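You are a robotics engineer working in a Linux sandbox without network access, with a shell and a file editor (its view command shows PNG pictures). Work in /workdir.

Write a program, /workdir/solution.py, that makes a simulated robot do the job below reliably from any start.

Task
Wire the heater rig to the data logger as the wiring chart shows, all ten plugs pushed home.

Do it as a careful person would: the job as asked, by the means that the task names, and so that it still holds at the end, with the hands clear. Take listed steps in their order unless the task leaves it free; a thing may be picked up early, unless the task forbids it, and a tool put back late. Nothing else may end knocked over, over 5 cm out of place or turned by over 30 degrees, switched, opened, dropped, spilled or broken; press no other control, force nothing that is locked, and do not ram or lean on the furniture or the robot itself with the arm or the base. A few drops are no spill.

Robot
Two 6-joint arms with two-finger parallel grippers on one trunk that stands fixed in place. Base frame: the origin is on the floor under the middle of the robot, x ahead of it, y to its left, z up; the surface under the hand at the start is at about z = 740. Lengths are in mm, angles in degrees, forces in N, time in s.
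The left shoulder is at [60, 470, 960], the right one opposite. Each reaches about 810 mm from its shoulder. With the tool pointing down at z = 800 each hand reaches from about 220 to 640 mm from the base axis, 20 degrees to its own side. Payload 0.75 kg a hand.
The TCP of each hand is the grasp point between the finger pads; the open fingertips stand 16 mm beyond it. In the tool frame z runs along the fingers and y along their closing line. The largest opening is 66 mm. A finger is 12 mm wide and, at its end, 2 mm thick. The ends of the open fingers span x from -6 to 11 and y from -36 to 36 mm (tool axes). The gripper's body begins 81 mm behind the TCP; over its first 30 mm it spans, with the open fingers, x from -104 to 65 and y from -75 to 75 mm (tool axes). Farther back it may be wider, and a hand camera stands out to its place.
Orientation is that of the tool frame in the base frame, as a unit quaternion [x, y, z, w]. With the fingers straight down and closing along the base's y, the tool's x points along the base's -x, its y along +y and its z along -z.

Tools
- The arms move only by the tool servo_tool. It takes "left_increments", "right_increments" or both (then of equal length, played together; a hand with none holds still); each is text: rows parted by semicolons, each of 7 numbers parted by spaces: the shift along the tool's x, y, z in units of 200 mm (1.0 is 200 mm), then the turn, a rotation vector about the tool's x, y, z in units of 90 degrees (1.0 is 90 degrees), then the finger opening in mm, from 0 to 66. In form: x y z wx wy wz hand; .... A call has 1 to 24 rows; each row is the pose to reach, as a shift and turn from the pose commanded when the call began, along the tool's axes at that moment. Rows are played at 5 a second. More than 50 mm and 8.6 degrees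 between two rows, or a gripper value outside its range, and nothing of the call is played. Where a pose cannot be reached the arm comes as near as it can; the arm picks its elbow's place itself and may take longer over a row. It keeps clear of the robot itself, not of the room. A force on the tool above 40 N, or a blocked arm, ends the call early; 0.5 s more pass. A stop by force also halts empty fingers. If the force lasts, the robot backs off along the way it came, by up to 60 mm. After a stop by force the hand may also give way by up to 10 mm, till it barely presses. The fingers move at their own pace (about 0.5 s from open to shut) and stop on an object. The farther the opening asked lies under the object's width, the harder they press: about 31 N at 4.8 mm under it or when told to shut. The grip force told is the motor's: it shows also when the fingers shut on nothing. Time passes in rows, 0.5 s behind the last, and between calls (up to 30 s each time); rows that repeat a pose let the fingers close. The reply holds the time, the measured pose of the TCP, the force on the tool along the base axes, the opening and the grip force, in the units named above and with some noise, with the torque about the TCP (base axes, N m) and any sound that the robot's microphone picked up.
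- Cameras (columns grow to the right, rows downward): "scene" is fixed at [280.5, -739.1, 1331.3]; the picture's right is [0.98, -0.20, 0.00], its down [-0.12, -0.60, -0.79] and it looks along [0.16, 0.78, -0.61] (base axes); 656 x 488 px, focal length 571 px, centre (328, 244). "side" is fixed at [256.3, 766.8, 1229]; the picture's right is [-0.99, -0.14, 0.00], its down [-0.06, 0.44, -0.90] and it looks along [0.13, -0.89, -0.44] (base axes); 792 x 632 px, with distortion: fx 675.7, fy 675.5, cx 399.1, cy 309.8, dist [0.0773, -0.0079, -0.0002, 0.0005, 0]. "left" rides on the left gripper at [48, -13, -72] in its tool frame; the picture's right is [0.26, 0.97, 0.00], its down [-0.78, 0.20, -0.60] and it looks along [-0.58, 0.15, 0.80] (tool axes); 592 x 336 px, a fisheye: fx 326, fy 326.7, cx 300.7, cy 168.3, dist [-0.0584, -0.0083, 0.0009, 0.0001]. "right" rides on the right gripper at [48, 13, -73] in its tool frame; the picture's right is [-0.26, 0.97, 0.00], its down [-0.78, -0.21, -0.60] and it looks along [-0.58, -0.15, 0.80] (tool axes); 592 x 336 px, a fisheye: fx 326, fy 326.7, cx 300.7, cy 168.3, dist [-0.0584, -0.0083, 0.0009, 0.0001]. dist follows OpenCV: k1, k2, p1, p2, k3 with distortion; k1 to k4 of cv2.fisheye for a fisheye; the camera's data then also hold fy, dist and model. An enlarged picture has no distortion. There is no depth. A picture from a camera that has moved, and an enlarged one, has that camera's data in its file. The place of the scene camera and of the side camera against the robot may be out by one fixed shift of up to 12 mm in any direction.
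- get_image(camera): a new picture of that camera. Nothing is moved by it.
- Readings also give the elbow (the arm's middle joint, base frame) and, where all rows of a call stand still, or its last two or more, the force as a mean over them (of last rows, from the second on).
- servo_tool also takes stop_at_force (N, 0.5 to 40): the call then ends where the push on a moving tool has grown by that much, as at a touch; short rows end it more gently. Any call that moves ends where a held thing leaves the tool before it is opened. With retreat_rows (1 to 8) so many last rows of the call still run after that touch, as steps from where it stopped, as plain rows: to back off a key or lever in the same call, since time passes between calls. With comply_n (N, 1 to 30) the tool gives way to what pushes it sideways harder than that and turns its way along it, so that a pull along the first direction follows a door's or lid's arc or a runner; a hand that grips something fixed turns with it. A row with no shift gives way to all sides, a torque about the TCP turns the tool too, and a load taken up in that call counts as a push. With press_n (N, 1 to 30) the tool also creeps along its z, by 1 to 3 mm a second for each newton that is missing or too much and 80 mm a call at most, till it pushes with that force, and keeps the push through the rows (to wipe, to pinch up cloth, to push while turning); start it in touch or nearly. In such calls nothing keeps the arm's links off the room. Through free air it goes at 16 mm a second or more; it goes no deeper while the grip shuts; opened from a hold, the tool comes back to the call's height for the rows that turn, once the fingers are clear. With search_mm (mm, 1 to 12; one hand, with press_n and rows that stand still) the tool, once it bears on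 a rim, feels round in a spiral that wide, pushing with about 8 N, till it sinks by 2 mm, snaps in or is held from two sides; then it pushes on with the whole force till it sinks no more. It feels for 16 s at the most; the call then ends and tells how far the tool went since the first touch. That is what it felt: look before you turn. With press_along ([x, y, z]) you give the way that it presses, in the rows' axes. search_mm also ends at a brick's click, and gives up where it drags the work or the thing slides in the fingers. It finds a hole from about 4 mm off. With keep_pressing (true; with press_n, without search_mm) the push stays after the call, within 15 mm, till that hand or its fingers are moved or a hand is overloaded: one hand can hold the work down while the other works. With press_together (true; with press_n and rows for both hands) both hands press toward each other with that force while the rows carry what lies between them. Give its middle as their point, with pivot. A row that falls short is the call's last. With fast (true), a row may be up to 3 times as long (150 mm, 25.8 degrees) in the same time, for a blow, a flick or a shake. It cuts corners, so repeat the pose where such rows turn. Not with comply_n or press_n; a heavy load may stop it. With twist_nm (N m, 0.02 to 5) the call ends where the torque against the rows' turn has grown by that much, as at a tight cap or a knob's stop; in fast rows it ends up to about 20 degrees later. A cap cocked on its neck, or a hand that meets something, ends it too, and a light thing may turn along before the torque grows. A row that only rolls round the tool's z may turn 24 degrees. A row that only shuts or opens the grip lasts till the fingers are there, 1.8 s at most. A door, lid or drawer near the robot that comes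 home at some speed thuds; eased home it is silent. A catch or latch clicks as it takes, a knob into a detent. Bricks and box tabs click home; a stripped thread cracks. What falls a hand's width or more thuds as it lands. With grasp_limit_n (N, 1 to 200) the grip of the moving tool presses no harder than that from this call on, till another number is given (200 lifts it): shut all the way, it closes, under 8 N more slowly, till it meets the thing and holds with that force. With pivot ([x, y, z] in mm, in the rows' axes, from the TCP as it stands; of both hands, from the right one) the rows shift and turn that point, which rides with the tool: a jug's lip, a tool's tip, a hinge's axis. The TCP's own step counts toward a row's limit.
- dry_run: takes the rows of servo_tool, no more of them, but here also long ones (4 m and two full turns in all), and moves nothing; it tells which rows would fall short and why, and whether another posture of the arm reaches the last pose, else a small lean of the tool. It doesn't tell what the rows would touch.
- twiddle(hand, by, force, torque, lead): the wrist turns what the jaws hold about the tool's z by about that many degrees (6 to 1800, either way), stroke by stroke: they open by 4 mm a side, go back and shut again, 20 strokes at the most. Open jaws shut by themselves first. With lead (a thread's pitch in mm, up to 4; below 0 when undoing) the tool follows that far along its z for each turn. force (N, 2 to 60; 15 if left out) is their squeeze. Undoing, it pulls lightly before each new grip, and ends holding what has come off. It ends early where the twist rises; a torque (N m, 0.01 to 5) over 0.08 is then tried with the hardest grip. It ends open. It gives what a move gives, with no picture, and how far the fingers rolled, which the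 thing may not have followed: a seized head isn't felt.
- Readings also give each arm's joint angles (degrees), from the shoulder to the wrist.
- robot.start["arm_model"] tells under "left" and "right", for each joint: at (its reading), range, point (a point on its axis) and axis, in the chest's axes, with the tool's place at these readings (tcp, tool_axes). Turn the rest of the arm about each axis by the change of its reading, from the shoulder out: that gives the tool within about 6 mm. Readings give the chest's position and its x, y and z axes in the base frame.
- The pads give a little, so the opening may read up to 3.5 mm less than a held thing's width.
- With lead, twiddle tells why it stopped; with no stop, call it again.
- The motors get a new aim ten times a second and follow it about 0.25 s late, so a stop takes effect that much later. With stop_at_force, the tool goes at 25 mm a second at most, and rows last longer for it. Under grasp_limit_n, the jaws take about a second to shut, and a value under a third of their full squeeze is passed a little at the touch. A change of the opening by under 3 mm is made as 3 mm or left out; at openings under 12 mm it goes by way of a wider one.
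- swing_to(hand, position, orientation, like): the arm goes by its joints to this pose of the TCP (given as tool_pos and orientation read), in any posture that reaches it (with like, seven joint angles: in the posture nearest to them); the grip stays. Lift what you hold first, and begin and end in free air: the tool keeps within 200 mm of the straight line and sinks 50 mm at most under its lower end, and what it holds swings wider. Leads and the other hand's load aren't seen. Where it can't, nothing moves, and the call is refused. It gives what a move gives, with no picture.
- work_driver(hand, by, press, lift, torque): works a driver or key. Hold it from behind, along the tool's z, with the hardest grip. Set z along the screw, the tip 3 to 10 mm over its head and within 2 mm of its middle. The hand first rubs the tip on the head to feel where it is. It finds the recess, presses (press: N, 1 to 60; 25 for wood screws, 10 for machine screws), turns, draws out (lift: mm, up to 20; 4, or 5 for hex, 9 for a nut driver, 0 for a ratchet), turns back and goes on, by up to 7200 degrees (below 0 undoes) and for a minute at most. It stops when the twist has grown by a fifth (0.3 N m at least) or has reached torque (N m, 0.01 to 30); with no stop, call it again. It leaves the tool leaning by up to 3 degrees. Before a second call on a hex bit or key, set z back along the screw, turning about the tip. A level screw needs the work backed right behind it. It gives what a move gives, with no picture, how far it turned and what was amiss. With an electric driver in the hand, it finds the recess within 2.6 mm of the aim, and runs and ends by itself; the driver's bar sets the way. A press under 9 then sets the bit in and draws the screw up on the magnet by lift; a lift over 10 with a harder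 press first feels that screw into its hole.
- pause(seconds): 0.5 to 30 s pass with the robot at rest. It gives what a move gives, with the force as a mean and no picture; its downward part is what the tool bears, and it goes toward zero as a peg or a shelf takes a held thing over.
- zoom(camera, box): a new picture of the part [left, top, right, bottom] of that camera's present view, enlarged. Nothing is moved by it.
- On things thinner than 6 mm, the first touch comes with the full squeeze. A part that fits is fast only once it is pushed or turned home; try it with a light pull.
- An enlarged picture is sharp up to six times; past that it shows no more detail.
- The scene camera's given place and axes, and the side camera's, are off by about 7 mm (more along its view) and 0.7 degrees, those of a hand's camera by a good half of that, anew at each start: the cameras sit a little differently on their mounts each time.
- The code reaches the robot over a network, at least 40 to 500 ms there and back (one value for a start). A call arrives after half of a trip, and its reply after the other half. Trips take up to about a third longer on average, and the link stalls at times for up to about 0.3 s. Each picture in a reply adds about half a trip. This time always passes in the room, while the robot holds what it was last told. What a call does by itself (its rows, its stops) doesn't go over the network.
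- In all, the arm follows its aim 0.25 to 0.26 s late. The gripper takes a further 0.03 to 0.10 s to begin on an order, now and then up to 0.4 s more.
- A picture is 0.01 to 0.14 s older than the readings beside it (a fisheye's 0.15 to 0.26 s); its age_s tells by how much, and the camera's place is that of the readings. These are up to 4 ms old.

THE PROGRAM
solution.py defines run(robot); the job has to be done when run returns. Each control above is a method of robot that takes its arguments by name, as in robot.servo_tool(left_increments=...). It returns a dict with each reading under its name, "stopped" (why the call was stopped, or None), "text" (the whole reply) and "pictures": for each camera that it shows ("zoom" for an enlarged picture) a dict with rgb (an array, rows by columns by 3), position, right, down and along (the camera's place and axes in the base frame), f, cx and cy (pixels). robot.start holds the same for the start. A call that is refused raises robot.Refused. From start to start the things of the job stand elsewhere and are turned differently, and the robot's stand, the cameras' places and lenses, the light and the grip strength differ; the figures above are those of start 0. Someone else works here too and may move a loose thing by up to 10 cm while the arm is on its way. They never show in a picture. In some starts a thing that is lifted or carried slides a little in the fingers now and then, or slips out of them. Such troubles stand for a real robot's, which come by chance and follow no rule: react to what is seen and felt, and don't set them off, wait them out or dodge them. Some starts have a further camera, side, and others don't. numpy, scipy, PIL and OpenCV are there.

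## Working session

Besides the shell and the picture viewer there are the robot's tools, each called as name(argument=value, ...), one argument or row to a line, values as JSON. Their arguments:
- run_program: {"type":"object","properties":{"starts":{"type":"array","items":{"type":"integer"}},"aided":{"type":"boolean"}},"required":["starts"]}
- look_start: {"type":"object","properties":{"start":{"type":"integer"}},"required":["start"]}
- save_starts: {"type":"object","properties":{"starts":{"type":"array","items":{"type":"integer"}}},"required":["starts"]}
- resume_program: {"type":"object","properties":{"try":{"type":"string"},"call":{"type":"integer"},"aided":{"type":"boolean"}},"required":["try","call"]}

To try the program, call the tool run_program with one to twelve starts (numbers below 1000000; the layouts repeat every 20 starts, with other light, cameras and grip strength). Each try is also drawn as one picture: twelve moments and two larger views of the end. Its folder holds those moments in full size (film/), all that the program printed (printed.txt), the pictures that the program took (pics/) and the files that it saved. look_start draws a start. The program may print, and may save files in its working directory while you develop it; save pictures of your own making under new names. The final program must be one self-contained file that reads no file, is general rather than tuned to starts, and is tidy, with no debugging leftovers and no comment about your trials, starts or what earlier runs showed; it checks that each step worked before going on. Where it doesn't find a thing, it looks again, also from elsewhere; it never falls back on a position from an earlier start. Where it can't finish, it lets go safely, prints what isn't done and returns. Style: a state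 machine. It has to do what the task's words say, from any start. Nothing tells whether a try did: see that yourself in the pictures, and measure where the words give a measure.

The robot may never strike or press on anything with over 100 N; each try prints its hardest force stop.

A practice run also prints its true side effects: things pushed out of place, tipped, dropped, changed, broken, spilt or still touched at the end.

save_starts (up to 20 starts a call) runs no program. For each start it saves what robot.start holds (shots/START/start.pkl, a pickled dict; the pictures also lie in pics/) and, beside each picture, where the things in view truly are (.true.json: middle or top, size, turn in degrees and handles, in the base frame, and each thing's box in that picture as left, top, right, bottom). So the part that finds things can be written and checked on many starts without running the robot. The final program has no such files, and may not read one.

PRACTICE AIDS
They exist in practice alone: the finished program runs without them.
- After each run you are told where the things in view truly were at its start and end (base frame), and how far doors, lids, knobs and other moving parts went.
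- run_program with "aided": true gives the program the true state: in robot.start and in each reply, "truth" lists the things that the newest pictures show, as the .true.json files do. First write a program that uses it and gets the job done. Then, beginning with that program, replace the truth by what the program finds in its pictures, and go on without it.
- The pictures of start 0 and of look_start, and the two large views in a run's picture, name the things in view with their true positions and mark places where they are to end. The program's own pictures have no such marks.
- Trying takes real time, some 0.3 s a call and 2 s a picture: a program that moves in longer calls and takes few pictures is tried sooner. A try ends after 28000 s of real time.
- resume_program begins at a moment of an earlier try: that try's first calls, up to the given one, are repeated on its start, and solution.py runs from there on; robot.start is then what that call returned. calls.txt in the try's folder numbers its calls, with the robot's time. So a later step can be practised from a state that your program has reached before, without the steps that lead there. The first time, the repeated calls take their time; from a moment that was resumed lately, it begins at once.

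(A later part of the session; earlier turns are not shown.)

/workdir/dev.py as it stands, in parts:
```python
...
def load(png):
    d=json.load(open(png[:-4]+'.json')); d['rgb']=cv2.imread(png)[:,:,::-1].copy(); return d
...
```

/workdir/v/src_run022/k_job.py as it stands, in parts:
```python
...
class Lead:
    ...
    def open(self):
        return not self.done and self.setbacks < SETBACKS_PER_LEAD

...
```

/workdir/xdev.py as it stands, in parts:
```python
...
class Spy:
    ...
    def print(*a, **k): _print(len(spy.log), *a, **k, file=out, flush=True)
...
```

```bash
cd /workdir; cat src/d_face.py src/e_kin.py src/f_fingers.py src/g_find.py
```

```text
# ---------------------------------------------------------------- the socket panels

TABLE_Z = 740.0
UP = np.array([0.0, 0.0, 1.0])
SOCKET_PITCH = 45.0
SOCKET_HEIGHT = 36.0
PATCH_HALF_HEIGHT = 9.0
PATCH_THICKNESS = 0.3


def blobs(picture, cue, least_area):
    """The middles of the patches of one colour, largest first."""
    mask = (picture.cues[..., cue] > picture.levels[cue]).astype(np.uint8)
    outlines = cv2.findContours(mask, cv2.RETR_EXTERNAL, cv2.CHAIN_APPROX_SIMPLE)[0]
    found = []
    for outline in sorted(outlines, key=cv2.contourArea, reverse=True):
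        area = cv2.contourArea(outline)
        if area > max(least_area, 0.8 * cv2.contourArea(cv2.convexHull(outline))):
            m = cv2.moments(outline)
            found.append(np.array([m["m10"], m["m01"]]) / m["m00"])
    return found


class Panel:
    """The front of a box: the origin is its middle socket, x goes into the box, y to the left, z up."""

    def __init__(self, name, sockets, blocks):
        self.name, self.labels, self.shapes = name, list(sockets), list(sockets.values())
        self.blocks = np.array(blocks, float)
        self.pose = None
        self.lettering = {}
        patches, holes = [], []
        for index, shape in enumerate(self.shapes):
            middle = self.socket(index)[:3, 3]
            half = shape.width / 2 + (1.5 if shape is THERMOCOUPLE else 2.0)
            corners = middle + np.array([(-PATCH_THICKNESS, y * half, z * PATCH_HALF_HEIGHT)
                                         for y, z in ((-1, -1), (1, -1), (1, 1), (-1, 1))])
            patches += [Edges.line(a, b, (middle - (a + b) / 2) * [0, 1, 1], shape.cue)
                        for a, b in zip(corners, np.roll(corners, 1, 0))]
            holes += [Edges.ring(middle + [0, y, 0], radius + 0.55, DARK, 16) for y, radius in shape.pins]
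        self.patches, self.holes = Edges.join(patches), Edges.join(holes)

    @staticmethod
    def socket(index):
        return shift(y=SOCKET_PITCH * (2 - index))

    def contrast(self, picture, poses, hidden=None):
        """For each pose, how many points of the patches' borders have their colour inside and not outside."""
        edges = self.patches[::2]
        values, seen = [], True
        for depth in (1.8, -1.8):
            pixels = picture.project(np.array([apply(T, edges.points + depth * unit(edges.inward)) for T in poses]))
            values.append(sample(picture.cues, pixels)[:, np.arange(len(edges)), edges.cue])
            seen = seen & picture.inside(pixels)
            if hidden is not None:
                seen = seen & (sample(hidden.astype(np.uint8), pixels) == 0)
        return (np.clip((values[0] - values[1]) / 0.2, 0, 1) * seen).sum(1)

    def find(self, picture, hidden=None):
        """The panel's pose from pairs of colour patches, with the share of all its borders that agree."""
        spots = {cue: blobs(picture, cue, 12)[:10] for cue in picture.levels}
        guesses = []
        for a, b in itertools.combinations(range(len(self.shapes)), 2):
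            for pair in itertools.product(spots[self.shapes[a].cue], spots[self.shapes[b].cue]):
                rays = picture.rays(np.array(pair))
                if rays[:, 0].min() < 0.1 or np.array_equal(*pair):
                    continue
                rays = rays / rays[:, :1]
                across = rays[0] - rays[1]
                roll = np.degrees(np.arctan2(across[2], across[1]))
                place = picture.eye + rays[0] * SOCKET_PITCH * (b - a) / norm(across)
                if abs(roll) < 15 and abs(place[2] - TABLE_Z - SOCKET_HEIGHT) < 50:
                    guesses.append(frame(place, roll=roll) @ inv(self.socket(a)))
        if not guesses:
            return None, 0.0
        fits = [fit_pose(picture, guesses[k], lambda _: self.patches, (5, 4, 3, 2, 1, 0.6, 0.5), hidden=hidden)
                for k in np.argsort(-self.contrast(picture, guesses, hidden))[:4]]
        pose, _, count = max(fits, key=lambda fit: fit[2])
        return pose, count / len(self.patches)

    def track(self, picture, start, reach, hidden=None, spread=(8, 8, 8, 2, 2, 2)):
        """The panel's pose near a known one, with the count of border and lettering points that agree."""
        steps = np.arange(-np.ceil(reach / 2), np.ceil(reach / 2) + 1) * 2
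        guesses = [start @ shift(0, y, z) for y in steps for z in steps]
        nearness = np.array([np.hypot(y, z) for y in steps for z in steps]) * 0.1
        best = guesses[np.argmax(self.contrast(picture, guesses, hidden) - nearness)]
        options = dict(prior=start, spread=spread, hidden=hidden)
        marks = Edges.join([self.patches, self.holes])
        pose = fit_pose(picture, best, lambda _: marks, (3, 2, 1.2), **options)[0]
        marks = Edges.join([marks] + list(self.lettering.values()))
        pose, _, count = fit_pose(picture, pose, lambda _: marks, (1.0, 0.6, 0.4, 0.3), **options)
        return pose, count

    def learn_lettering(self, picture, pose, hidden):
        """Keeps the outlines of the labels that this picture shows whole, as further edges to track."""
        for index in range(len(self.shapes)):
            middle = self.socket(index)[1, 3]
            y, z = np.meshgrid(middle + np.arange(-21, 21, 0.2), np.arange(15, 32, 0.2))
            grid = np.stack([0 * y, y, z], -1)
            pixels = picture.project(apply(pose, grid))
            if index in self.lettering or not picture.inside(pixels).all() or sample(hidden.astype(np.uint8), pixels).any():
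                continue
            grey = cv2.GaussianBlur(sample(picture.rgb, pixels).mean(2), (0, 0), 1.0)
            slope_z, slope_y = np.gradient(grey)
            level = (np.percentile(grey, 4) + np.percentile(grey, 96)) / 2
            outlines = cv2.findContours((grey > level).astype(np.uint8), cv2.RETR_LIST, cv2.CHAIN_APPROX_NONE)[0]
            u, v = np.concatenate([outline[::9, 0] for outline in outlines]).T
            slope = np.c_[0 * u, slope_y[v, u], slope_z[v, u]]
            keep = norm(slope) > 0.5 * np.percentile(norm(slope), 90)
            points = grid[v, u] + 0.2 * unit(slope) * ((level - grey[v, u]) / np.maximum(norm(slope), 1e-3))[:, None]
            self.lettering[index] = Edges(points, np.cross([1, 0, 0], unit(slope)), -unit(slope), DARK)[keep]


def make_panels():
    case = [((0, -120, -40), (110, 120, 46)), ((4, -130, -40), (110, 130, -32))]
    heat_sink = [((10, 35, 40), (90, 115, 100))]
    rig = Panel("heater rig", {"BASE": THERMOCOUPLE, "FIN": THERMOCOUPLE, "AIR": THERMOCOUPLE,
                               "HEATER": HEATER, "FAN": FAN}, case + heat_sink)
    logger = Panel("data logger", {"CH 1": THERMOCOUPLE, "CH 2": THERMOCOUPLE, "CH 3": THERMOCOUPLE,
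                                   "TACHO": FAN, "24 V": HEATER}, case)
    return rig, logger


# ---------------------------------------------------------------- the arms

class Chain:
    """The kinematics of one arm, over its six joints that move."""

    def __init__(self, model, chest):
        self.used = [k for k, (low, high) in enumerate(model["range"]) if high > low]
        self.at = np.array(model["at"])[self.used]
        self.low, self.high = np.array(model["range"])[self.used].T
        self.points = apply(chest, np.array(model["point"])[self.used])
        self.axes = unit(np.array(model["axis"])[self.used]) @ chest[:3, :3].T
        self.tool = np.eye(4)
        self.tool[:3, :3] = Rotation.from_matrix(np.array(model["tool_axes"]).T).as_matrix()
        self.tool[:3, 3] = model["tcp"]
        self.tool = chest @ self.tool

    def forward(self, joints):
        """The tool's pose, and its shift (mm) and turn (degrees) in base axes for a degree of each joint."""
        T, points, axes = np.eye(4), [], []
        for point, axis, turn in zip(self.points, self.axes, joints - self.at):
            points.append(apply(T, point))
            axes.append(T[:3, :3] @ axis)
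            step = twist(np.r_[0, 0, 0, axis * turn])
            step[:3, 3] = point - step[:3, :3] @ point
            T = T @ step
        T = T @ self.tool
        return T, np.c_[np.radians(np.cross(axes, T[:3, 3] - points)), axes].T

    def solve(self, pose, joints):
        """The joint angles near the given ones that reach a pose, or None; the last joint may turn right round."""
        weight = np.array([1, 1, 1, 3, 3, 3.0])
        for _ in range(40):
            T, jacobian = self.forward(joints)
            error = difference(pose, T) * weight
            if norm(error) < 0.01:
                return joints
            A = jacobian * weight[:, None]
            step = np.linalg.solve(A.T @ A + 0.01 * np.eye(6), A.T @ error)
            joints = joints + step * min(1.0, 20 / np.abs(step).max())
            joints = np.r_[np.clip(joints, self.low, self.high)[:-1], wrap(joints[-1])]
        return None


def difference(A, B):
    """The shift (mm) and turn (degrees), in base axes, that take pose B to pose A."""
    return np.r_[A[:3, 3] - B[:3, 3], np.degrees(cv2.Rodrigues(A[:3, :3] @ B[:3, :3].T)[0].ravel())]


def hand_pose(position, yaw, tilt):
    """The tool with its fingers down, their tips swung forward by tilt, facing this yaw."""
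    return frame(position, yaw) @ frame(pitch=180 - tilt)


# ---------------------------------------------------------------- the fingers

FINGER_LENGTH = 16.0


def finger_lines(gap, side):
    """A fingertip's corners (far, near, outer) in the tool frame, and the ways its far and outer edges run back."""
    far, near = np.array([[-1.8, side * gap / 2, FINGER_LENGTH], [8.2, side * gap / 2, FINGER_LENGTH]])
    return far, near, near + [0, side * 1.8, 0], np.array([-0.354, side * 0.098, -1]), np.array([0.192, side * 0.459, -1])


def finger_edges(gap):
    parts = []
    for side in (1, -1):
        far, near, outer, far_edge, outer_edge = finger_lines(gap, side)
        parts += [Edges.line(far, far + 38 * far_edge, [1, side, 0], DARK, 1.3, 2.0),
                  Edges.line(outer, outer + 23 * outer_edge, [-1, 0, 0], DARK, 1.0, 2.0),
                  Edges.line(near, far, [0, side, -0.3], DARK, 0.6, 0.8)]
    return Edges.join(parts)


def finger_mask(picture, tool, gap, margin=4):
    """The pixels that the fingers hide."""
    mask = np.zeros((picture.height, picture.width), np.uint8)
    for side in (1, -1):
        far, near, outer, far_edge, outer_edge = finger_lines(gap, side)
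        for back in range(0, 80, 10):
            corners = [(far + k * far_edge, near + k * outer_edge * [1, 0, 1], outer + k * outer_edge)
                       for k in (back, back + 10)]
            fill_hull(mask, picture.project(apply(tool, np.concatenate(corners))))
    return cv2.dilate(mask, np.ones((2 * margin + 1,) * 2, np.uint8)) > 0


# ---------------------------------------------------------------- finding plugs

UNSEEN = 0.2


def thick_spots(picture, shape):
    """The pixels at the middles of the patches of a plug's colour that are too thick to be cable."""
    x, y = np.meshgrid(np.arange(-260.0, 260), np.arange(-260.0, 260))
    middle = picture.on_plane(np.array([picture.width, picture.height]) / 2, np.array([0, 0, TABLE_Z]), UP)
    pixels = picture.project(np.stack([middle[0] + x, middle[1] + y, 0 * x + TABLE_Z + 10], -1))
    mask = (sample(picture.cues, pixels)[..., shape.cue] > picture.levels[shape.cue]) & picture.inside(pixels)
    mask = (mask & (sample(picture.hidden.astype(np.uint8), pixels) == 0)).astype(np.uint8)
    if shape is THERMOCOUPLE:
        mask = cv2.morphologyEx(mask, cv2.MORPH_CLOSE, disc(1))
    core = cv2.distanceTransform(mask, cv2.DIST_L2, 3)
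    body = cv2.dilate((core > 4.4).astype(np.uint8), disc(4))
    ridge = cv2.GaussianBlur(body.astype(np.float32), (0, 0), 8)
    peaks = (ridge == cv2.dilate(ridge, disc(7))) & (ridge > 0.25)
    return pixels[peaks][np.argsort(-ridge[peaks])][:10]


def cue_at(picture, poses, points, cue):
    """A cue at some points of a frame; for several poses of that frame, one row for each."""
    poses = np.asarray(poses)
    places = np.asarray(points, float) @ np.swapaxes(poses[..., :3, :3], -1, -2) + poses[..., None, :3, 3]
    return sample(picture.cues, picture.project(np.atleast_3d(places.T).T))[..., cue].reshape(places.shape[:-1])


def cue_grid(picture, poses, xs, ys, z, cue):
    """A cue on a level grid in a plug's frame, with x and y as the last two axes."""
    values = cue_at(picture, poses, [(x, y, z) for x in xs for y in ys], cue)
    return values.reshape(*values.shape[:-1], len(xs), len(ys))


def cable_colour(picture, shape, poses):
    behind = -shape.length - np.arange(12, 20, 2.5)
    return np.median(cue_grid(picture, poses, behind, np.arange(-4, 5, 2), 0, shape.cue).max(-1), -1)


def boot_contrast(picture, shape, poses):
    body = cue_grid(picture, poses, np.linspace(6 - shape.length, -6, 3), (-4, 4), shape.height / 2, DARK)
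    boot = cue_grid(picture, poses, -shape.length - np.arange(1, 10, 1.5), (0,), 1, DARK)[..., 0]
    return np.sort(boot, -1)[..., -2:].mean(-1) - np.median(body, (-2, -1))


def signs_of_plug(picture, shape, pose):
    """How many of three signs show at this pose: the black boot, the cable behind it and the bright pins."""
    def darkness(ys, z):
        return cue_grid(picture, pose, np.linspace(0.45, 0.9, 4) * shape.pin_length, ys, z, DARK).min(1)

    pins = max(np.median(darkness((y - radius - 2.2, y + radius + 2.2), 0) - darkness(y + np.linspace(-radius, radius, 5), 1))
               for y, radius in shape.pins)
    cable = cable_colour(picture, shape, pose)
    return sum((boot_contrast(picture, shape, pose) > 0.45, cable > picture.levels[shape.cue], pins > 0.1))


def likeness(picture, shape, poses):
    """A quick score for a plug at each pose: its colour within its outline, none around it, its boot and cable."""
    corners = shape.corners - shape.middle
    inner = cue_at(picture, poses, shape.middle + corners - 1.5 * np.sign(corners), shape.cue)
    outer = cue_at(picture, poses, shape.middle + corners + 3 * np.sign(corners) * [1, 1, 0], shape.cue)
    inner, outer, cable = (np.minimum(values, picture.levels[shape.cue] + 0.2)
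                           for values in (inner, outer, cable_colour(picture, shape, poses)))
    return 4 * inner.mean(1) - 2 * outer.mean(1) + 0.5 * cable + 0.4 * np.clip(boot_contrast(picture, shape, poses), 0, 0.8)


def fits_from(picture, shape, guesses, count, reaches, spread):
    """Fits from the few most likely of many guesses, each with the share of its outline that agrees."""
    tried = []
    for k in np.argsort(-likeness(picture, shape, guesses))[:100]:
        corners = apply(guesses[k], shape.corners)
        if len(tried) < count and all(norm(corners - other).max() > 4 for other in tried):
            tried.append(corners)
            yield shape.fit(picture, guesses[k], reaches, hidden=picture.hidden, spread=spread)


def best_fit(*search):
    return max(fits_from(*search), key=lambda fit: fit[1])


class Lying:
    """A plug that lies loose; its shape is that of its kind, or the sideways one."""

    def __init__(self, kind, shape, pose, rating=0.0):
        self.kind, self.shape, self.pose, self.rating = kind, shape, pose, rating

    @property
    def middle(self):
        return apply(self.pose, self.shape.middle)

    def top(self, rear, front):
        """Points on the plug's upper side between two places along it."""
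        across = np.linspace(-1, 1, 9) * (self.shape.width / 2 - 1.5)
        return apply(self.pose, [(x, y, self.shape.height / 2) for x in np.arange(rear, front, 1.5) for y in across])

    def rim(self):
        """Points just outside the plug's sides and pins."""
        half, tips = self.shape.width / 2 + 3, self.shape.pin_length + 1
        sides = [(x, side * half, 3) for x in np.arange(-self.shape.length, tips) for side in (1, -1)]
        return apply(self.pose, sides + [(tips, y, 3) for y in np.arange(-half, half)])

    def shows_mark(self, picture, roll=0):
        """Whether the K and the screw are on the side that such a roll would bring to the top."""
        top = self.pose @ frame(roll=-roll)
        dark = cue_grid(picture, top, np.arange(-30, -4, 0.5), np.arange(-8, 8, 0.5), self.kind.height / 2, DARK)
        return np.mean(dark > np.median(dark) + 0.4) > 0.008


def plug_at(picture, kind, pixel):
    """The plug that lies on the bench at this pixel, or None."""
    best = None
    for shape in (kind, kind.sideways) if kind is THERMOCOUPLE else (kind,):
        middle = picture.on_plane(pixel, np.array([0, 0, TABLE_Z + shape.height / 2 + 0.5]), UP)
        slides = np.array([shift(shape.length / 2 + x, y) for x in range(-9, 10, 3) for y in range(-6, 7, 2)])
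        guesses = np.concatenate([frame(middle, yaw) @ slides for yaw in range(0, 360, 8)])
        for pose, share in fits_from(picture, shape, guesses, 4, (3, 2, 1), (4, 4, 2, 4, 2.5, 10)):
            signs = signs_of_plug(picture, shape, pose)
            shown = in_view(picture, apply(pose, np.concatenate([shape.outline, kind.outline]))).mean()
            rating = share * shown + 0.15 * signs - 0.08 * (shape is not kind)
            if shown > 0.85 and signs >= 2 and rating > (best.rating if best else 0.92):
                best = Lying(kind, shape, pose, rating)
            if best and best.rating > 1.3:
                return best
    return best


def merged(plugs):
    """One of each set of sightings of the same plug, the best first."""
    kept = []
    for plug in sorted(plugs, key=lambda plug: -plug.rating):
        if all(norm((plug.middle - other.middle)[:2]) > 0.5 * plug.kind.width + 7 for other in kept):
            kept.append(plug)
    return kept


def find_plugs(picture, kind):
    """The plugs of one kind that a picture shows."""
    return merged(filter(None, (plug_at(picture, kind, pixel) for pixel in thick_spots(picture, kind))))


def plug_in_socket(picture, shape, socket):
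    """The pose of a plug that sticks in this socket, with the share of its outline that agrees."""
    guesses = [socket @ frame([-out, 0, 0], roll=roll) for out in range(shape.pin_length)
               for roll in ((0,) if shape is THERMOCOUPLE else range(-40, 50, 10))]
    return best_fit(picture, shape, guesses, 3, (2, 1), (3, 0.3, 0.3, 4, 1.5, 1))


def clutter(picture, plug, cues=(YELLOW, RED, BLUE)):
    """A function that tells for points whether a cable or another plug of these colours shows there (1) or not (0)."""
    coloured = picture.cues[..., :DARK] > [picture.levels[cue] for cue in (YELLOW, RED, BLUE)]
    own = cover(picture, [apply(plug.pose, plug.shape.corners)], 2) & coloured[..., plug.kind.cue]
    image = np.where(picture.hidden, UNSEEN, coloured[..., list(cues)].any(-1) & ~own).astype(np.float32)

    def at(points):
        pixels = picture.project(np.reshape(points, (1, -1, 3)))
        return np.where(picture.inside(pixels), sample(image, pixels), UNSEEN)[0]

    return at


def cable_over(picture, plug, looped):
    """The points at which a cable lies on a plug, or one of the looped colours passes close by it."""
    top, rim = plug.top(2 - plug.shape.length, -1), plug.rim()
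    on_top, close_by = top[clutter(picture, plug)(top) > 0.6], rim[clutter(picture, plug, looped)(rim) > 0.6]
    return np.concatenate([on_top, close_by]) if len(on_top) > 4 or len(close_by) > 2 else np.empty((0, 3))
```

```bash
cd /workdir; cat src/i_calib.py src/j_bench.py; cat xdev.py; ls; ls runs 2>/dev/null | tail -30
```

```text
# ---------------------------------------------------------------- calibration

OFFSET_SPREAD = np.array([1.0, 0.7, 1.0, 2.5, 2.0, 2.5])


def view_pose(hand, point, distance, yaw, tilt):
    """The pose from which the hand's camera looks at a point between the open fingers."""
    pose = hand_pose([0, 0, 0], yaw, tilt)
    eye = hand.camera[:3, 3]
    pose[:3, 3] = point - apply(pose, eye + distance * unit(np.array([0, 0, 8.0]) - eye))
    return pose


def calibrate_mount(hand):
    """Finds how the camera really sits on the gripper from the outline of the open fingers."""
    picture = hand.look(hand.pose[:3, 3], 90)
    edges = finger_edges(hand.gap)
    starts = [hand.pose @ shift(x, y) for x in (0, -6, 6) for y in (0, -6, 6)]
    fits = [fit_pose(picture, start, lambda _: edges, (7, 5, 3, 2, 1, 0.6), hand.pose, (5, 5, 5, 0.4, 0.4, 0.4))
            for start in starts]
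    fingers, share, _ = max(fits, key=lambda fit: fit[1])
    if share > 0.7:
        hand.camera = inv(fingers) @ picture.pose
    return share > 0.7


class PanelView:
    """The sockets of a panel as one hand saw them, in the tool's frame."""

    def __init__(self, hand, panel, picture, pose):
        sockets = apply(pose, [panel.socket(index)[:3, 3] for index in range(len(panel.shapes))])
        pixels = picture.project(sockets)
        seen = picture.inside(pixels, 20) & (sample(picture.hidden.astype(np.uint8), pixels[None])[0] == 0)
        self.hand, self.panel, self.joints, self.indices = hand, panel, hand.joints, np.flatnonzero(seen)
        self.picture = picture
        self.sockets, self.eye = apply(inv(hand.pose), sockets[seen]), apply(inv(hand.pose), picture.eye)

    def learn_lettering(self):
        picture = self.picture
        picture.pose = self.hand.chain.forward(self.joints + self.hand.offsets)[0] @ self.hand.camera
        pose = self.panel.track(picture, self.panel.pose, 3, picture.hidden, (3, 3, 3, 0.3, 0.05, 0.3))[0]
        self.panel.learn_lettering(picture, pose, picture.hidden)

    def misfit(self, offsets, panel_pose):
        tool = self.hand.chain.forward(self.joints + offsets)[0]
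        error = apply(inv(tool) @ panel_pose, [self.panel.socket(i)[:3, 3] for i in self.indices]) - self.sockets
        rays = unit(self.sockets - self.eye)
        depth = (error * rays).sum(1, keepdims=True)
        across = error - rays * depth
        return np.r_[across.mean(0) / 0.5, (across - across.mean(0)).ravel() / 0.3,
                     depth.mean() / 1.5, (depth - depth.mean()).ravel() / 1.5]


def calibrate_arms(hands, panels, views):
    """Fits the joints' zero errors and the panels' places so that all views agree."""
    def unpack(x):
        poses = [frame([px, py, TABLE_Z + SOCKET_HEIGHT], yaw) for px, py, yaw in x[12:].reshape(-1, 3)]
        return dict(zip(hands, x[:12].reshape(2, 6))), dict(zip(panels, poses))

    def misfit(x):
        offsets, poses = unpack(x)
        parts = [view.misfit(offsets[view.hand], poses[view.panel]) for view in views]
        for hand in hands:
            drift = hand.chain.forward(hand.joints)[1][:3] @ offsets[hand]
            parts += [offsets[hand] / OFFSET_SPREAD, drift / 8]
        return np.concatenate(parts)

    start = np.concatenate([hand.offsets for hand in hands]
                           + [[*panel.pose[:2, 3], angles(panel.pose)[0]] for panel in panels])
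    fit = least_squares(misfit, start, loss="soft_l1", f_scale=2.0, max_nfev=20)
    offsets, poses = unpack(fit.x)
    for hand in hands:
        hand.offsets = offsets[hand]
    for panel in panels:
        panel.pose = poses[panel]
    return np.sqrt(np.mean(fit.fun ** 2))


# ---------------------------------------------------------------- keeping clear of things

@functools.lru_cache(maxsize=None)
def hand_points(gap):
    """Points on the outside of the gripper, in the tool frame."""
    points = []
    for side in (1, -1):
        for back in (0, 8, 16, 25, 35, 45, 57, 75, 95):
            flare = min(back, 57)
            points += [(x, side * (gap / 2 + 1.8 + 0.46 * flare), FINGER_LENGTH - back)
                       for x in (-1.8 - 0.2 * flare, 8.2 + 0.2 * flare)]
    points += itertools.product((-27, 0, 27), (-75, -50, -25, 0, 25, 50, 75), (-81, -110))
    points += itertools.product((-104, -78, -52), (-25, 0, 25), (-81, -125))
    points += itertools.product((45, 66), (-25, 0, 25), (-66, -110))
    points += itertools.product((-35, 35), (-45, 45), (-140, -170, -200, -240))
    return np.array(points, float)


class Block:
    """A box-shaped obstacle between two corners in some frame."""

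    def __init__(self, pose, low, high):
        self.into, self.low, self.high = inv(pose), np.asarray(low, float), np.asarray(high, float)

    @staticmethod
    def around(pose, shape):
        return Block(pose, shape.outline.min(0), shape.outline.max(0))

    def distance(self, points):
        """The least distance from these points; below zero if one lies within."""
        local = apply(self.into, points)
        beyond = np.maximum(self.low - local, local - self.high)
        return (norm(np.maximum(beyond, 0)) + np.minimum(beyond.max(1), 0)).min()


STAND_FRONT = 186.0
STAND = [Block(shift(), (-300, -700, 0), (STAND_FRONT, 700, 836))]
STAND += [Block(shift(y=470 * side), (-300, -95, 0), (STAND_FRONT + 9, 95, 900)) for side in (1, -1)]


def clearance(blocks, points):
    return min((block.distance(points) for block in blocks), default=np.inf)


DETOURS = ((0, 0, 0), (40, 0, 0), (0, 0, 40), (50, 0, 40), (90, 0, 0), (0, 0, 90), (60, 0, 90), (0, 0, 150), (70, 0, 150),
           (30, 30, 30), (60, 60, 80), (-40, 0, 120))


def plan_way(hand, goal, blocks, load=(), step=26.0):
    """Three routes, up, across and down, that take the hand and its load to the goal clear of the blocks."""
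    points = np.concatenate([hand_points(round(max(hand.gap, hand.opening))), np.reshape(load, (-1, 3))])
    start = hand.pose
    least = {block: min(12.0, *(block.distance(apply(pose, points)) - 1.5 for pose in (start, goal))) for block in blocks}
    low = min(start[2, 3], goal[2, 3])
    for back, out, rise in DETOURS:
        stops = [shift(*np.array([-back, out * hand.side]) * (pose[2, 3] < 900), max(0.0, low + rise - pose[2, 3])) @ pose
                 for pose in (start, goal)]
        routes, near = [], hand.joints
        try:
            for last, pose in itertools.pairwise((start, *stops, goal)):
                routes.append(hand.turning_route(pose, step, near) if norm(difference(pose, last)) > 0.5 else [])
                near = routes[-1][-1] if routes[-1] else near
        except OutOfReach:
            continue
        poses = (hand.chain.forward(joints + hand.offsets)[0] for route in routes for joints in route)
        if all(block.distance(apply(pose, points)) > least[block] for pose in poses for block in blocks):
            return routes
    raise OutOfReach(f"the {hand.name} hand has no clear way to {np.round(goal[:3, 3])}")


def follow_ways(ways, **options):
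    """Plays the planned routes of one hand or both."""
    for legs in zip(*ways.values()):
        if any(legs):
            play({hand: route for hand, route in zip(ways, legs) if route}, **options)


# ---------------------------------------------------------------- ways to take hold of a plug

BOOT_WIDTH = 7.0


class Grip:
    """A way to take a lying plug. Only a firm one will do for plugging in; the others serve to move it."""

    def __init__(self, along, tilt, lean, margin, height, turn=0, firm=False):
        self.along, self.tilt, self.lean, self.turn = along, tilt, lean, turn
        self.margin, self.height, self.firm = margin, height, firm
        self.by_boot = along > 34

    def width(self, plug):
        return BOOT_WIDTH if self.by_boot else plug.shape.width

    def opening(self, plug):
        return self.width(plug) + 2 * self.margin

    def holds(self, plug, gap):
        """Whether this gap of the shut fingers means that they hold the plug, and no cable with it."""
        return -3.5 - self.by_boot < gap - self.width(plug) < 0.8 + 2 * (not self.firm)

    def base(self, plug):
        """The level frame at the point of the plug's axis that is gripped."""
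        yaw, pitch, _ = angles(plug.pose)
        return frame(apply(plug.pose, [-self.along, 0, 0]), yaw, np.clip(pitch, -15, 15))

    def place(self, plug):
        """The tool's pose, and by how much the bench keeps the fingertips from their full depth."""
        base = self.base(plug) @ frame(roll=self.lean)
        tool = base @ shift(z=-3) @ hand_pose([0, 0, 0], self.turn, self.tilt) @ shift(-3.2, 0, -FINGER_LENGTH)
        floor = np.clip(apply(plug.pose, plug.shape.corners)[:, 2].min(), TABLE_Z - 3, TABLE_Z + 2)
        tips = apply(tool, [(x, y * (self.opening(plug) / 2 + 1), FINGER_LENGTH) for x in (-1.8, 8.2) for y in (-1, 1)])
        short = max(0.0, floor + self.height - tips[:, 2].min()) / base[2, 2]
        return shift(*short * base[:3, 2]) @ tool, short

    def above(self, plug, height):
        """The tool's pose so far back on its way down."""
        tool = self.place(plug)[0]
        return shift(*height * unit(UP + unit(UP - tool[:3, 1] * tool[2, 1]))) @ tool

    def footprints(self, plug):
        """Points on the bench that each finger sweeps as it comes down and closes."""
        across = self.width(plug) / 2 + np.linspace(1.0, self.margin + 4, 6)
        return [apply(self.base(plug), [(x, side * y, -2) for x in np.arange(-8, 9, 2) for y in across])
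                for side in (1, -1)]

    def held(self, plug):
        """Where the plug will be in the tool's frame once the pads have lined it up."""
        tool = self.place(plug)[0]
        return inv(tool) @ plug.pose if self.by_boot else lined_up(inv(tool) @ plug.pose, plug.shape)

    def can_roll(self, plug, way):
        """Whether the hand can roll the plug far enough this way, with this grip, that it falls on its next side."""
        if plug.shape is plug.kind:
            return self.by_boot and self.lean * way <= -24
        return not self.firm and not self.by_boot and self.lean == 0

    def resembles(self, other):
        """How much it counts against this grip that the other one has failed."""
        return 0.7 * self.firm + 1.5 * ((self.along, self.height) == (other.along, other.height))

    def cost(self, plug, busy):
        """How poor this grip is, or None if the fingers would not get hold."""
        short, skew = self.place(plug)[1], abs(self.lean - angles(plug.pose)[2])
        shallow = short + plug.shape.width / 2 * np.sin(np.radians(skew))
        if short > 1.8 if self.by_boot else shallow > 6 or skew > 27 or self.firm and short > 3.8:
            return None
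        crowd = sum(np.sqrt(busy(points).mean()) for points in self.footprints(plug))
        cost = crowd * (4.0 if self.height < 4 else 1.5) + 0.25 * short + 0.02 * skew + 0.15 * (5.5 - self.margin)
        cost += 3 * np.sqrt(busy(plug.top(-self.along - 7, -self.along + 7)).mean())
        if self.firm:
            return cost + 0.06 * abs(self.along - 21) + 0.04 * abs(self.tilt - 25)
        return cost + 3.5 + 0.8 * self.by_boot + 0.01 * abs(self.tilt - 15)


def lined_up(in_hand, shape):
    """A plug's pose in the tool's frame, set square and midway between the pads."""
    ahead, left = unit(in_hand[:3, 0] * [1, 0, 1]), [0, np.sign(in_hand[1, 1]), 0]
    pose = np.eye(4)
    pose[:3, :3] = np.c_[ahead, left, np.cross(ahead, left)]
    pose[:3, 3] = apply(in_hand, shape.middle) * [1, 0, 1] - pose[:3, :3] @ shape.middle
    return pose


def both_ways(*values):
    return sorted({sign * value for value in values for sign in (1, -1)}, key=abs)


FIRM_GRIPS = [Grip(*way, firm=True) for way in itertools.product((21, 16, 26, 11), (25, 18, 11), both_ways(0, 6, 11, 16),
                                                                 (5.5, 3.5), (1.4, 4.6))]
BODY_GRIPS = [Grip(*way) for way in itertools.product((17, 27, 8), (15, 0, -15), both_ways(0, 10, 17, 23),
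                                                      (4.0,), (0.5, 4.6), (0, 180))]
BOOT_GRIPS = [Grip(along, tilt, lean, 3.5, -0.5, turn) for lean in both_ways(0, 10, 18, 24, 28, 32)
              for along, tilt, turn in ((41.5, 15, 0), (44.5, 0, 0), (42.5, 0, 180), (40.5, -12, 180))]


import pickle, time, copy
np.set_printoptions(precision=1, suppress=True, linewidth=200)
_print = print
class Spy:
    def __init__(s, robot): s.r = robot; s.log = []; s.start = robot.start; s.Refused = robot.Refused
    def __getattr__(s, n):
        if n.startswith('__'): raise AttributeError(n)
        def f(**k):
            r = getattr(s.r, n)(**k); q = dict(r)
            if q.get('pictures'): q['pictures'] = {c: {a: b for a, b in p.items() if a != 'rgb'} for c, p in r['pictures'].items()}
            s.log.append((n, k, q))
            for l in r['text'].split('\n'):
                if n == 'servo_tool' and not l.startswith(('left_', 'right_', 'chest', 'clock', 'heard: click', 'left joints', 'right joints', 'stops so')): print('  !', l[:200])
            return r
        return f
LOOKS = {}
def run(robot):
    global print
    spy = Spy(robot); out = open('trace.txt', 'w'); t0 = time.time()
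    def print(*a, **k): _print(len(spy.log), *a, **k, file=out, flush=True)
    job = Job(spy)
    look = Hand.look
    def look_(hand, *a, **k):
        p = look(hand, *a, **k)
        LOOKS[len(spy.log)] = dict(hand=hand.name, tool=hand.pose, gap=hand.gap, pose=p.pose.copy(), panels=[q.pose for q in job.panels.values()],
            ends=[(e.label, e.home, e.in_hand, e.face, e.roll, e.plug and e.plug.pose) for l in job.leads for e in l.ends], end=job.end and job.end.label)
        return p
    Hand.look = look_
    for name in STATES.split():
        def wrap_(f, name=name):
            def g():
                print('==', name, round(time.time() - t0), round(time.process_time()), job.end.label if job.end else '')
                r = f()
                if name == 'survey':
                    for h in job.hands: print('  loose', [(p.kind.name[0] + '' * (p.kind is p.shape) + 's' * (p.kind is not p.shape), *p.middle.round().astype(int).tolist(), round(angles(p.pose)[0]), round(float(p.rating), 2)) for p in job.loose.get(h, [])])
                return r
            g.__name__ = name; return g
        if hasattr(job, name): setattr(job, name, wrap_(getattr(job, name)))
    try: MAIN(job)
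    except Exception:
        import traceback; print(traceback.format_exc()); _print('CRASH')
    finally:
        pickle.dump((robot.start, spy.log), open('log.pkl', 'wb')); pickle.dump(LOOKS, open('looks.pkl', 'wb'))
        _print('home', sum(e.home for l in job.leads for e in l.ends), 'setbacks', job.setbacks, 'real s', round(time.time() - t0))
STATES = 'calibrate survey choose peel fetch brush pair carry insert push check pull_out regrip inspect recover give_up finish'
def MAIN(job): job.run()
dev.py
lg.py
mont.py
pics
replay.py
runs
shots
solution.py
src
start0
t.py
t2.py
t20.py
t21.py
t22.py
t23.py
t24.py
t25.py
t26.py
t27.py
t28.py
t29.py
t3.py
t30.py
t31.py
t32.py
t33.py
t40.py
t41.py
t42.py
t43.py
t44.py
t45.py
t46.py
t47.py
t48.py
t49.py
t50.py
t51.py
t52.py
tr.py
v
x1.py
x2.py
x3.py
x4.py
x5.py
x6.py
x7.py
x8.py
xdev.py
xlib.py
016_start82
016_start86
017_start17
018_start17
019_start17
020_start102
020_start106
020_start81
020_start84
020_start85
020_start87
020_start89
020_start93
020_start94
020_start95
020_start97
020_start98
021_start87
022_start100
022_start101
022_start103
022_start108
022_start110
022_start111
022_start112
022_start116
022_start117
022_start119
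022_start137
022_start157
```

```bash
cd /workdir; cat tr.py; grep -n -E "CH 3|brush|swept|grip|down|wide|slid|insert|regrip|recover" runs/022_start101/trace.txt | cut -c1-170 | sed -n 1,140p
```

```text
"""short view of a trace: tr.py RUN [from to]"""
import sys,re
d=sys.argv[1] if sys.argv[1].startswith('runs') else 'runs/'+sys.argv[1]
L=open(d+'/trace.txt').read().split('\n')
if len(sys.argv)>2:
    a,b=int(sys.argv[2]),int(sys.argv[3])
    for l in L:
        m=re.match(r'(\d+) ',l)
        if m and a<=int(m[1])<=b and '== ' not in l: print(re.sub(r'\s+',' ',l).replace('np.float64','')[:170])
else:
    out=[]; last=None; n=0
    for l in L:
        t=None
        if 'snapped home' in l or 'no snap' in l: t=re.sub(r': snapped home|,','',l).strip()
        elif re.match(r'\d+ (\w+: |connecting|not conn|all ten)',l) or 'Trace' in l or 'Error' in l: t=re.sub(r'\s+',' ',l)[:100].replace('connecting','>')
        if t:
            k=t.split(' ',1)[-1][:40]
            if k==last: n+=1; continue
            if n: out[-1]+=f' x{n+1}'
            out.append(t); last=k; n=0
    if n: out[-1]+=f' x{n+1}'
    print(d[5:],' | '.join(out))
8:48 grip 0.5 [21, 25, 6, 0, 5.5, 1.4, True, False] roll 0 [ 448.9 -239.9  746.6] [-93.6  -0.1  -0.8]
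10:53 down -0.5 [ 0.2  0.  -0.5] [0.5 1.1 2.5]
13:60 grip 1.5 [21, 11, -16, 0, 5.5, 1.4, True, False] roll 0 [484.8 254.5 748.1] [86.4  0.4  0.5]
15:66 down 0.1 [ 0.3 -1.1  0.1] [-4.7  2.2  2.1]
17:71 == insert 126 9 TACHO
29:92 == insert 172 10 FAN
44:122 connecting FIN to CH 3
46:124 grip 0.0 [21, 25, 0, 0, 5.5, 1.4, True, False] roll 0 [386.2 232.1 747.4] [87.3 -0.8  1.6]
48:130 down -0.2 [-0.2 -0.7 -0.2] [-3.8  3.7  1.8]
49:133 == pair 242 14 CH 3
51:139 == fetch 257 15 CH 3
52:141 == brush 261 15 CH 3
53:141 brush [ 403.7 -232.8  755.4] [0.7 0.7 0. ] -25 45 45 0 45
54:144 swept [-0.5  1.5  0. ] [-5.1 -3.8  1.3]
55:145 == fetch 274 15 CH 3
56:147 grip 1.7 [21, 25, 0, 0, 5.5, 4.6, True, False] roll 0 [ 400.1 -228.5  747.9] [-76.3  -0.   -0.9]
58:153 down -0.6 [-0.9  2.  -0.6] [0.1 0.  2.4]
59:156 == carry 299 16 CH 3
60:158 == insert 323 17 FIN
71:178 == carry 415 17 CH 3
72:179 == insert 422 17 CH 3
73:181 CH 3 [-32.7 -15.1   2.3] 0.76 198 [ -9.6 -17.    3.6]
74:183 wide 0.42 0.92
75:183 slid [ -5.6  -0.    5.1  -0.2 -16.2   0.1]
76:183 CH 3 [-23.7  -7.9   2.4] 0.92 155 [-15.9 -19.4   5.6]
77:185 wide 0.52 1.0
78:185 slid [-4.  -0.1  2.1  0.3 -5.3 -0.4]
79:185 CH 3 [-15.8  -4.5  -1.1] 1.0 124 [-26.9 -24.6   4.4]
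80:185 == regrip 449 18 CH 3
81:189 regrip: the right hand did not get where it was sent
82:189 == recover 477 18 CH 3
83:194 == fetch 489 18 CH 3
84:196 == brush 492 19 CH 3
85:196 brush [ 388.2 -220.7  758.5] [0.7 0.7 0. ] -20 69 69 0 45
86:201 swept [2.7 3.3 5.4] [-5.9 -5.8  2.9]
87:202 == fetch 509 19 CH 3
88:204 == brush 514 19 CH 3
89:204 brush [ 398.6 -199.4  757.7] [1. 0. 0.] -29 53 53 0 45
90:208 swept [ 2.4 -2.4  2.9] [-7.  -3.6  1. ]
91:209 == fetch 530 20 CH 3
92:211 == brush 534 20 CH 3
93:211 brush [ 401.5 -187.   757.5] [0. 1. 0.] -21 38 38 0 45
94:216 swept [1.2 7.5 5.2] [-3.7 -7.4  0.9]
95:217 == fetch 550 20 CH 3
96:219 grip 0.0 [21, 25, 0, 0, 5.5, 1.4, True, False] roll 0 [ 395.6 -201.5  749.9] [35.8  2.   1.9]
99:227 down -0.1 [ 0.   0.6 -0.1] [-2.9 -3.2  2.1]
100:230 == carry 570 21 CH 3
101:232 == insert 582 21 CH 3
102:234 CH 3 [-29.8  -0.2   5.5] 0.98 161 [-3.8 -4.   1.9]
103:236 CH 3 [-17.3   0.6  -1.2] 0.96 146 [-5.7 -3.6  2.4]
104:238 CH 3 [-6.4  1.2  1.1] 0.76 115 [-5.5 -2.6  1.3]
105:240 CH 3 [-3.9  0.3  0.6] 0.76 111 [-4.  -2.5  1.3]
106:243 CH 3 [ 4.9 -0.2 -0.6] 0.78 99 [-11.4  -3.3   0.2]
107:245 CH 3 [ 8.  -0.2 -0.7] 0.68 90 [-11.    2.1  -1.7]
108:245 == push 612 22 CH 3
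109:247 CH 3 [11.  -0.2 -0.7] 0.67 87 [-3.2 -0.6  2.5]
111:249 CH 3 [13.4 -0.1 -0.7] 0.64 66 [-5.   0.1  4.1]
112:250 CH 3: snapped home
113:254 == survey 629 22 CH 3
116:260 == choose 640 24 CH 3
119:262 grip 1.8 [21, 18, 0, 0, 5.5, 4.6, True, False] roll 0 [382.   36.  746.7] [71.8 -0.5  3.9]
121:267 down -0.2 [-0.7 -1.3 -0.2] [-8.1 13.3  3.8]
124:274 grip 0.0 [21, 25, 0, 0, 5.5, 1.4, True, False] roll 0 [ 311.8 -451.4  746.6] [-98.1   0.1  -1.8]
126:279 down 0.1 [-0.7  0.2  0.1] [-1.6 -0.8  1.9]
128:284 == insert 697 25 HEATER
144:316 == insert 791 26 24 V
153:331 wide 0.59 0.64
162:344 grip 0.0 [21, 25, 0, 0, 5.5, 1.4, True, False] roll 0 [327.  129.6 747. ] [90.7 -1.1  1.6]
164:350 down -0.7 [-0.1  0.7 -0.7] [-3.9  5.1  2.3]
168:361 grip 0.0 [21, 25, 0, 0, 5.5, 1.4, True, False] roll 0 [ 380.1 -325.5  747.1] [-87.9  -0.6  -0.8]
170:366 down -1.1 [-0.5  0.3 -1.1] [0.6 0.8 2.4]
172:371 == insert 905 31 BASE
184:392 == insert 949 32 CH 2
203:425 grip 0.0 [21, 25, 0, 0, 5.5, 1.4, True, False] roll 0 [ 276.5 -279.7  748.7] [-88.4  -0.1  -1. ]
206:433 down -0.4 [ 0.2  0.4 -0.4] [-3.3 -3.4  1.8]
209:441 grip 0.0 [21, 25, 0, 0, 5.5, 1.4, True, False] roll 0 [269.2 217.8 747.1] [91.3 -0.2  1.4]
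211:446 down 0.1 [0.6 0.4 0.1] [-2.4  3.3  1.1]
213:451 == insert 1063 36 CH 1
214:453 slid [-0.2 -0.1  1.   0.1 -2.9 -0.2]
226:474 == insert 1116 36 AIR
248:511 CH 3 gap 0.5 0.74 203 0.93
```

```bash
cd /workdir; cat > t53.py <<'E'
import re,glob,numpy as np
rows=[]
for d in sorted(glob.glob('runs/02[0-2]_*')+glob.glob('runs/01[56]_*')):
    try: L=open(d+'/trace.txt').read().split('\n')
    except: continue
    first=False
    for l in L:
        if '== insert' in l: first=0; continue
        if '== ' in l: first=None
        m=re.match(r'(\d+) (.+?) \[([^\]]+)\] ([\d.]+) (\d+) \[([^\]]+)\]',l)
        if m and first is not None and first is not False:
            t=np.array(m[3].split(),float); f=np.array(m[6].split(),float)
            if first==0: rows.append((np.hypot(t[1],t[2]-6),d[5:],m[1],m[2],t,f))
            first+=1
rows.sort(key=lambda r:-r[0])
print(len(rows)); 
for r in rows[:22]: print(round(r[0],1),*r[1:])
print(np.percentile([r[0] for r in rows],[50,90,95,99]))
E
python t53.py; cat t52.py | head -30
```

```text
360
15.5 022_start101 181 CH 3 [-32.7 -15.1   2.3] [ -9.6 -17.    3.6]
15.4 022_start100 235 CH 3 [-27.8 -15.4   6. ] [ -5.1 -14.4   3.3]
15.0 022_start116 408 AIR [-33.5   4.6  -8.3] [-4.6  3.6  2. ]
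13.5 022_start137 83 CH 2 [-33.6  -4.2  -6.8] [-5.4 -5.   2.6]
13.0 022_start157 75 CH 2 [-33.6  -3.7  -6.5] [-5.7 -5.1  1.7]
12.7 016_start64 280 CH 3 [-29.5  -5.1  -5.6] [-5.7 -4.2  2. ]
9.9 016_start65 262 CH 3 [-27.9  -2.   -3.7] [-4.9 -3.   1.2]
8.8 016_start86 317 CH 2 [-27.6  -2.8  -2.3] [-4.4 -3.6  2.1]
7.5 016_start74 97 FAN [-31.7   0.5  13.5] [-4.5  8.1  1.9]
5.7 020_start98 113 CH 2 [-33.6  -3.2  10.7] [-4.3 -4.5  2.1]
5.6 022_start117 304 CH 3 [-26.8  -4.2   9.7] [-3.9 -2.   2.1]
5.5 020_start93 246 TACHO [-29.9  -4.8   3.4] [-2.6 -2.6  2.5]
5.2 022_start110 71 TACHO [-30.2  -5.2   5.4] [-5.2 -2.9  2. ]
5.2 020_start95 70 TACHO [-28.9  -4.8   4. ] [-2.6 -2.7  2.8]
5.1 016_start73 635 BASE [-28.7   4.5   3.6] [-3.7  3.6  2.3]
4.9 020_start84 259 CH 3 [-28.6  -4.9   6.7] [-5.3 -2.9  0.8]
4.8 016_start73 467 HEATER [-27.    4.8   6.4] [-5.   8.4  1.6]
4.8 016_start74 242 HEATER [-27.4   4.8   5.6] [-3.   5.8  1.7]
4.7 016_start73 272 TACHO [-29.2  -4.4   4.4] [-3.7 -2.   2.2]
4.7 016_start78 368 HEATER [-28.6   4.4   7.6] [-3.8  4.5  2. ]
4.7 016_start73 556 FIN [-28.5   4.2   4. ] [-4.1  3.1  1.6]
4.6 020_start98 226 CH 1 [-32.9   0.1   1.4] [-4.6 -5.6  1.4]
[ 1.5132746   3.74472944  4.68861786 13.21459622]
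import sys,pickle,re,glob,numpy as np
for d in sorted(glob.glob('runs/020_*')+glob.glob('runs/016_*')):
    T=open(d+'/trace.txt').read(); log=pickle.load(open(d+'/log.pkl','rb'))[1]; o={'l':[],'r':[]}
    for m in re.finditer(r'^(\d+) grip \S+ \[(.*?)\].*\n(?:\d+ (?:near|spot).*\n)+(\d+) down',T,re.M):
        g=eval(m[2]); c=int(m[3]); n,k,r=log[c]; h=next(a for a in k if 'incr' in a).split('_')[0]
        if g[6]:
            later=[q[h+'_finger_gap'] for n,k,q in log[c+1:c+4] if n=='servo_tool']
            o[h[0]].append(f"{r[h+'_finger_gap']:.1f}"+(f">{later[-1]:.1f}" if abs(later[-1]-r[h+'_finger_gap'])>.3 else '')+'h'*(g[5]>4)+(f"@{c}" if 24.5<r[h+'_finger_gap'] or 13.6<r[h+'_finger_gap']<22 else ''))
    print(d[5:],' '.join(o['l']),'|',' '.join(o['r']))
```

```bash
cd /workdir; sed -i 's/if first==0: rows.append((np.hypot(t\[1\],t\[2\]-6)/if first>=1: rows.append((abs(t[1])/' t53.py; python t53.py | cut -c1-110; python tr.py 022_start100 232 245
```

```text
1878
10.2 022_start100 237 CH 3 [ -9.6 -10.2  -0.6] [ -8.6 -18.8   5.5]
7.9 022_start101 183 CH 3 [-23.7  -7.9   2.4] [-15.9 -19.4   5.6]
4.5 022_start101 185 CH 3 [-15.8  -4.5  -1.1] [-26.9 -24.6   4.4]
3.1 022_start101 301 HEATER [-16.3  -3.1   0.5] [-6.8  7.2  0.4]
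2.9 020_start84 101 FAN [ 0.4 -2.9  1.2] [-11.7   1.2   3.4]
2.8 016_start64 102 FAN [ 0.1 -2.8  2.8] [-7.8 -4.1  4.1]
2.7 020_start106 378 HEATER [ 0.2 -2.7  2.1] [-14.6   4.7   2.2]
2.7 020_start81 106 FAN [-3.9  2.7 -2.2] [  8.6 -10.5  -3. ]
2.6 016_start82 232 HEATER [-16.   -2.6   1.5] [-7.9  8.   1.2]
2.4 022_start103 439 AIR [-8.  -2.4 -0. ] [-5.4  5.6  1.8]
2.3 022_start116 174 CH 3 [-3.2 -2.3 -0.8] [-4.3 -2.3  2.2]
2.1 016_start77 451 AIR [-13.   -2.1  -0.7] [-6.   4.7  1.9]
2.1 016_start78 146 BASE [-8.3 -2.1 -1.1] [-5.   3.8  1.7]
2.1 022_start103 333 BASE [-15.   -2.1  -0.3] [-3.6  2.9  2.2]
2.1 022_start112 90 FAN [-14.9  -2.1  -0.3] [-7.6  8.1  2. ]
2.0 016_start64 99 FAN [-4.4  2.  -3.9] [ 7.  -6.9 -3.3]
2.0 016_start64 378 CH 2 [-13.7   2.    0.3] [-5.4 -4.3  1.9]
2.0 016_start65 447 AIR [-14.5  -2.    0.7] [-5.8  4.3  1.7]
2.0 020_start102 232 24 V [-16.2   2.   -1.8] [-5.5 -1.5  2.5]
2.0 020_start89 151 HEATER [-15.2  -2.   -0.5] [-6.5  6.9  0.8]
2.0 020_start93 171 AIR [-9.2 -2.   0.8] [-4.5  4.9  1.8]
2.0 022_start103 412 CH 1 [-13.7   2.    0.6] [-6.4 -6.2  2.4]
[0.3 1.1 1.4 2. ]
235 wide 0.37 0.38
235 slid [-0.3 -1. 1.6 -1.8 -2.6 -1.9]
235 CH 3 [-27.8 -15.4 6. ] 0.37 167 [ -5.1 -14.4 3.3]
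237 wide 0.4 0.39
237 CH 3 [ -9.6 -10.2 -0.6] 0.4 132 [ -8.6 -18.8 5.5]
238 insert: the right hand did not get where it was sent
243 wide 0.42 0.91
243 slid [ 4. -0.6 -0.7 1.6 2.1 -2.9]
243 CH 3 [-27.3 -3.3 3.6] 0.91 200 [-4.3 -3.5 2.5]
245 CH 3 [-14.6 0.1 -0.5] 0.74 161 [-4.6 -2.8 1.8]
```

```bash
cd /workdir; cat > t54.py <<'E'
import sys,pickle,re,glob,numpy as np
rows=[]
for d in sorted(glob.glob('runs/020_*')+glob.glob('runs/022_*')):
    T=open(d+'/trace.txt').read(); log=pickle.load(open(d+'/log.pkl','rb'))[1]
    for m in re.finditer(r'^(\d+) grip \S+ \[(.*?)\] roll \S+ \[.*?\] \[(.*?)\]\n(?:\d+ (?:near|spot).*\n)+(\d+) down',T,re.M):
        g=eval(m[2]); c=int(m[4]); n,k,r=log[c]; h=next(a for a in k if 'incr' in a).split('_')[0]
        roll=float(m[3].split()[2])
        if g[6]:
            later=[q[h+'_finger_gap'] for n,k,q in log[c+1:c+2] if n=='servo_tool']
            w=25 if r[h+'_finger_gap']>20 else 14
            rows.append((round((later or [r[h+'_finger_gap']])[0]-w,1),round(r[h+'_finger_gap']-w,1),w,d[5:],c,g[:3]+g[4:6],round(abs(g[2]-roll))))
rows.sort(key=lambda r:-r[0]); print(len(rows))
for r in rows[:22]: print(*r)
print(np.percentile([r[0] for r in rows],[0,5,50,90,95]))
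E
python t54.py
```

```text
256
3.4 3.4 14 020_start97 267 (26, 25, 6, 5.5, 1.4) 9
3.4 3.4 14 020_start97 280 (21, 25, 0, 5.5, 4.6) 19
3.4 3.4 14 020_start97 295 (11, 25, 6, 5.5, 1.4) 12
2.9 2.9 14 022_start117 119 (21, 25, -6, 5.5, 1.4) 4
2.7 2.7 14 020_start97 238 (21, 25, 6, 5.5, 1.4) 10
2.7 2.7 14 020_start97 252 (16, 25, 6, 5.5, 1.4) 11
2.6 2.6 14 022_start117 135 (16, 25, -6, 5.5, 1.4) 3
1.4 1.4 25 020_start106 68 (21, 25, -6, 5.5, 1.4) 2
1.2 1.2 25 022_start111 218 (11, 25, 0, 5.5, 4.6) 2
0.8 0.8 25 020_start106 82 (21, 18, 0, 5.5, 4.6) 2
0.5 0.5 25 020_start95 152 (21, 25, 0, 5.5, 1.4) 0
0.2 0.2 25 020_start94 470 (21, 18, -11, 3.5, 1.4) 10
-0.1 -0.1 25 020_start95 454 (21, 11, -11, 5.5, 1.4) 10
-0.3 -0.3 25 022_start116 137 (21, 18, 0, 5.5, 4.6) 3
-0.4 -0.4 25 020_start87 481 (21, 11, 6, 5.5, 1.4) 6
-0.4 -0.4 25 020_start95 371 (11, 25, 6, 3.5, 1.4) 6
-0.4 -0.4 25 020_start95 389 (21, 11, -6, 5.5, 1.4) 5
-0.4 -0.4 25 020_start95 470 (21, 11, 6, 5.5, 1.4) 6
-0.5 -0.5 25 020_start93 54 (16, 25, -6, 3.5, 1.4) 8
-0.5 -0.5 25 020_start93 381 (21, 11, -6, 5.5, 1.4) 4
-0.5 -0.5 25 020_start93 397 (21, 18, 6, 5.5, 1.4) 4
-0.6 -0.4 25 020_start81 160 (21, 25, 0, 5.5, 4.6) 2
[-1.3  -1.3  -1.1  -0.8  -0.25]
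```

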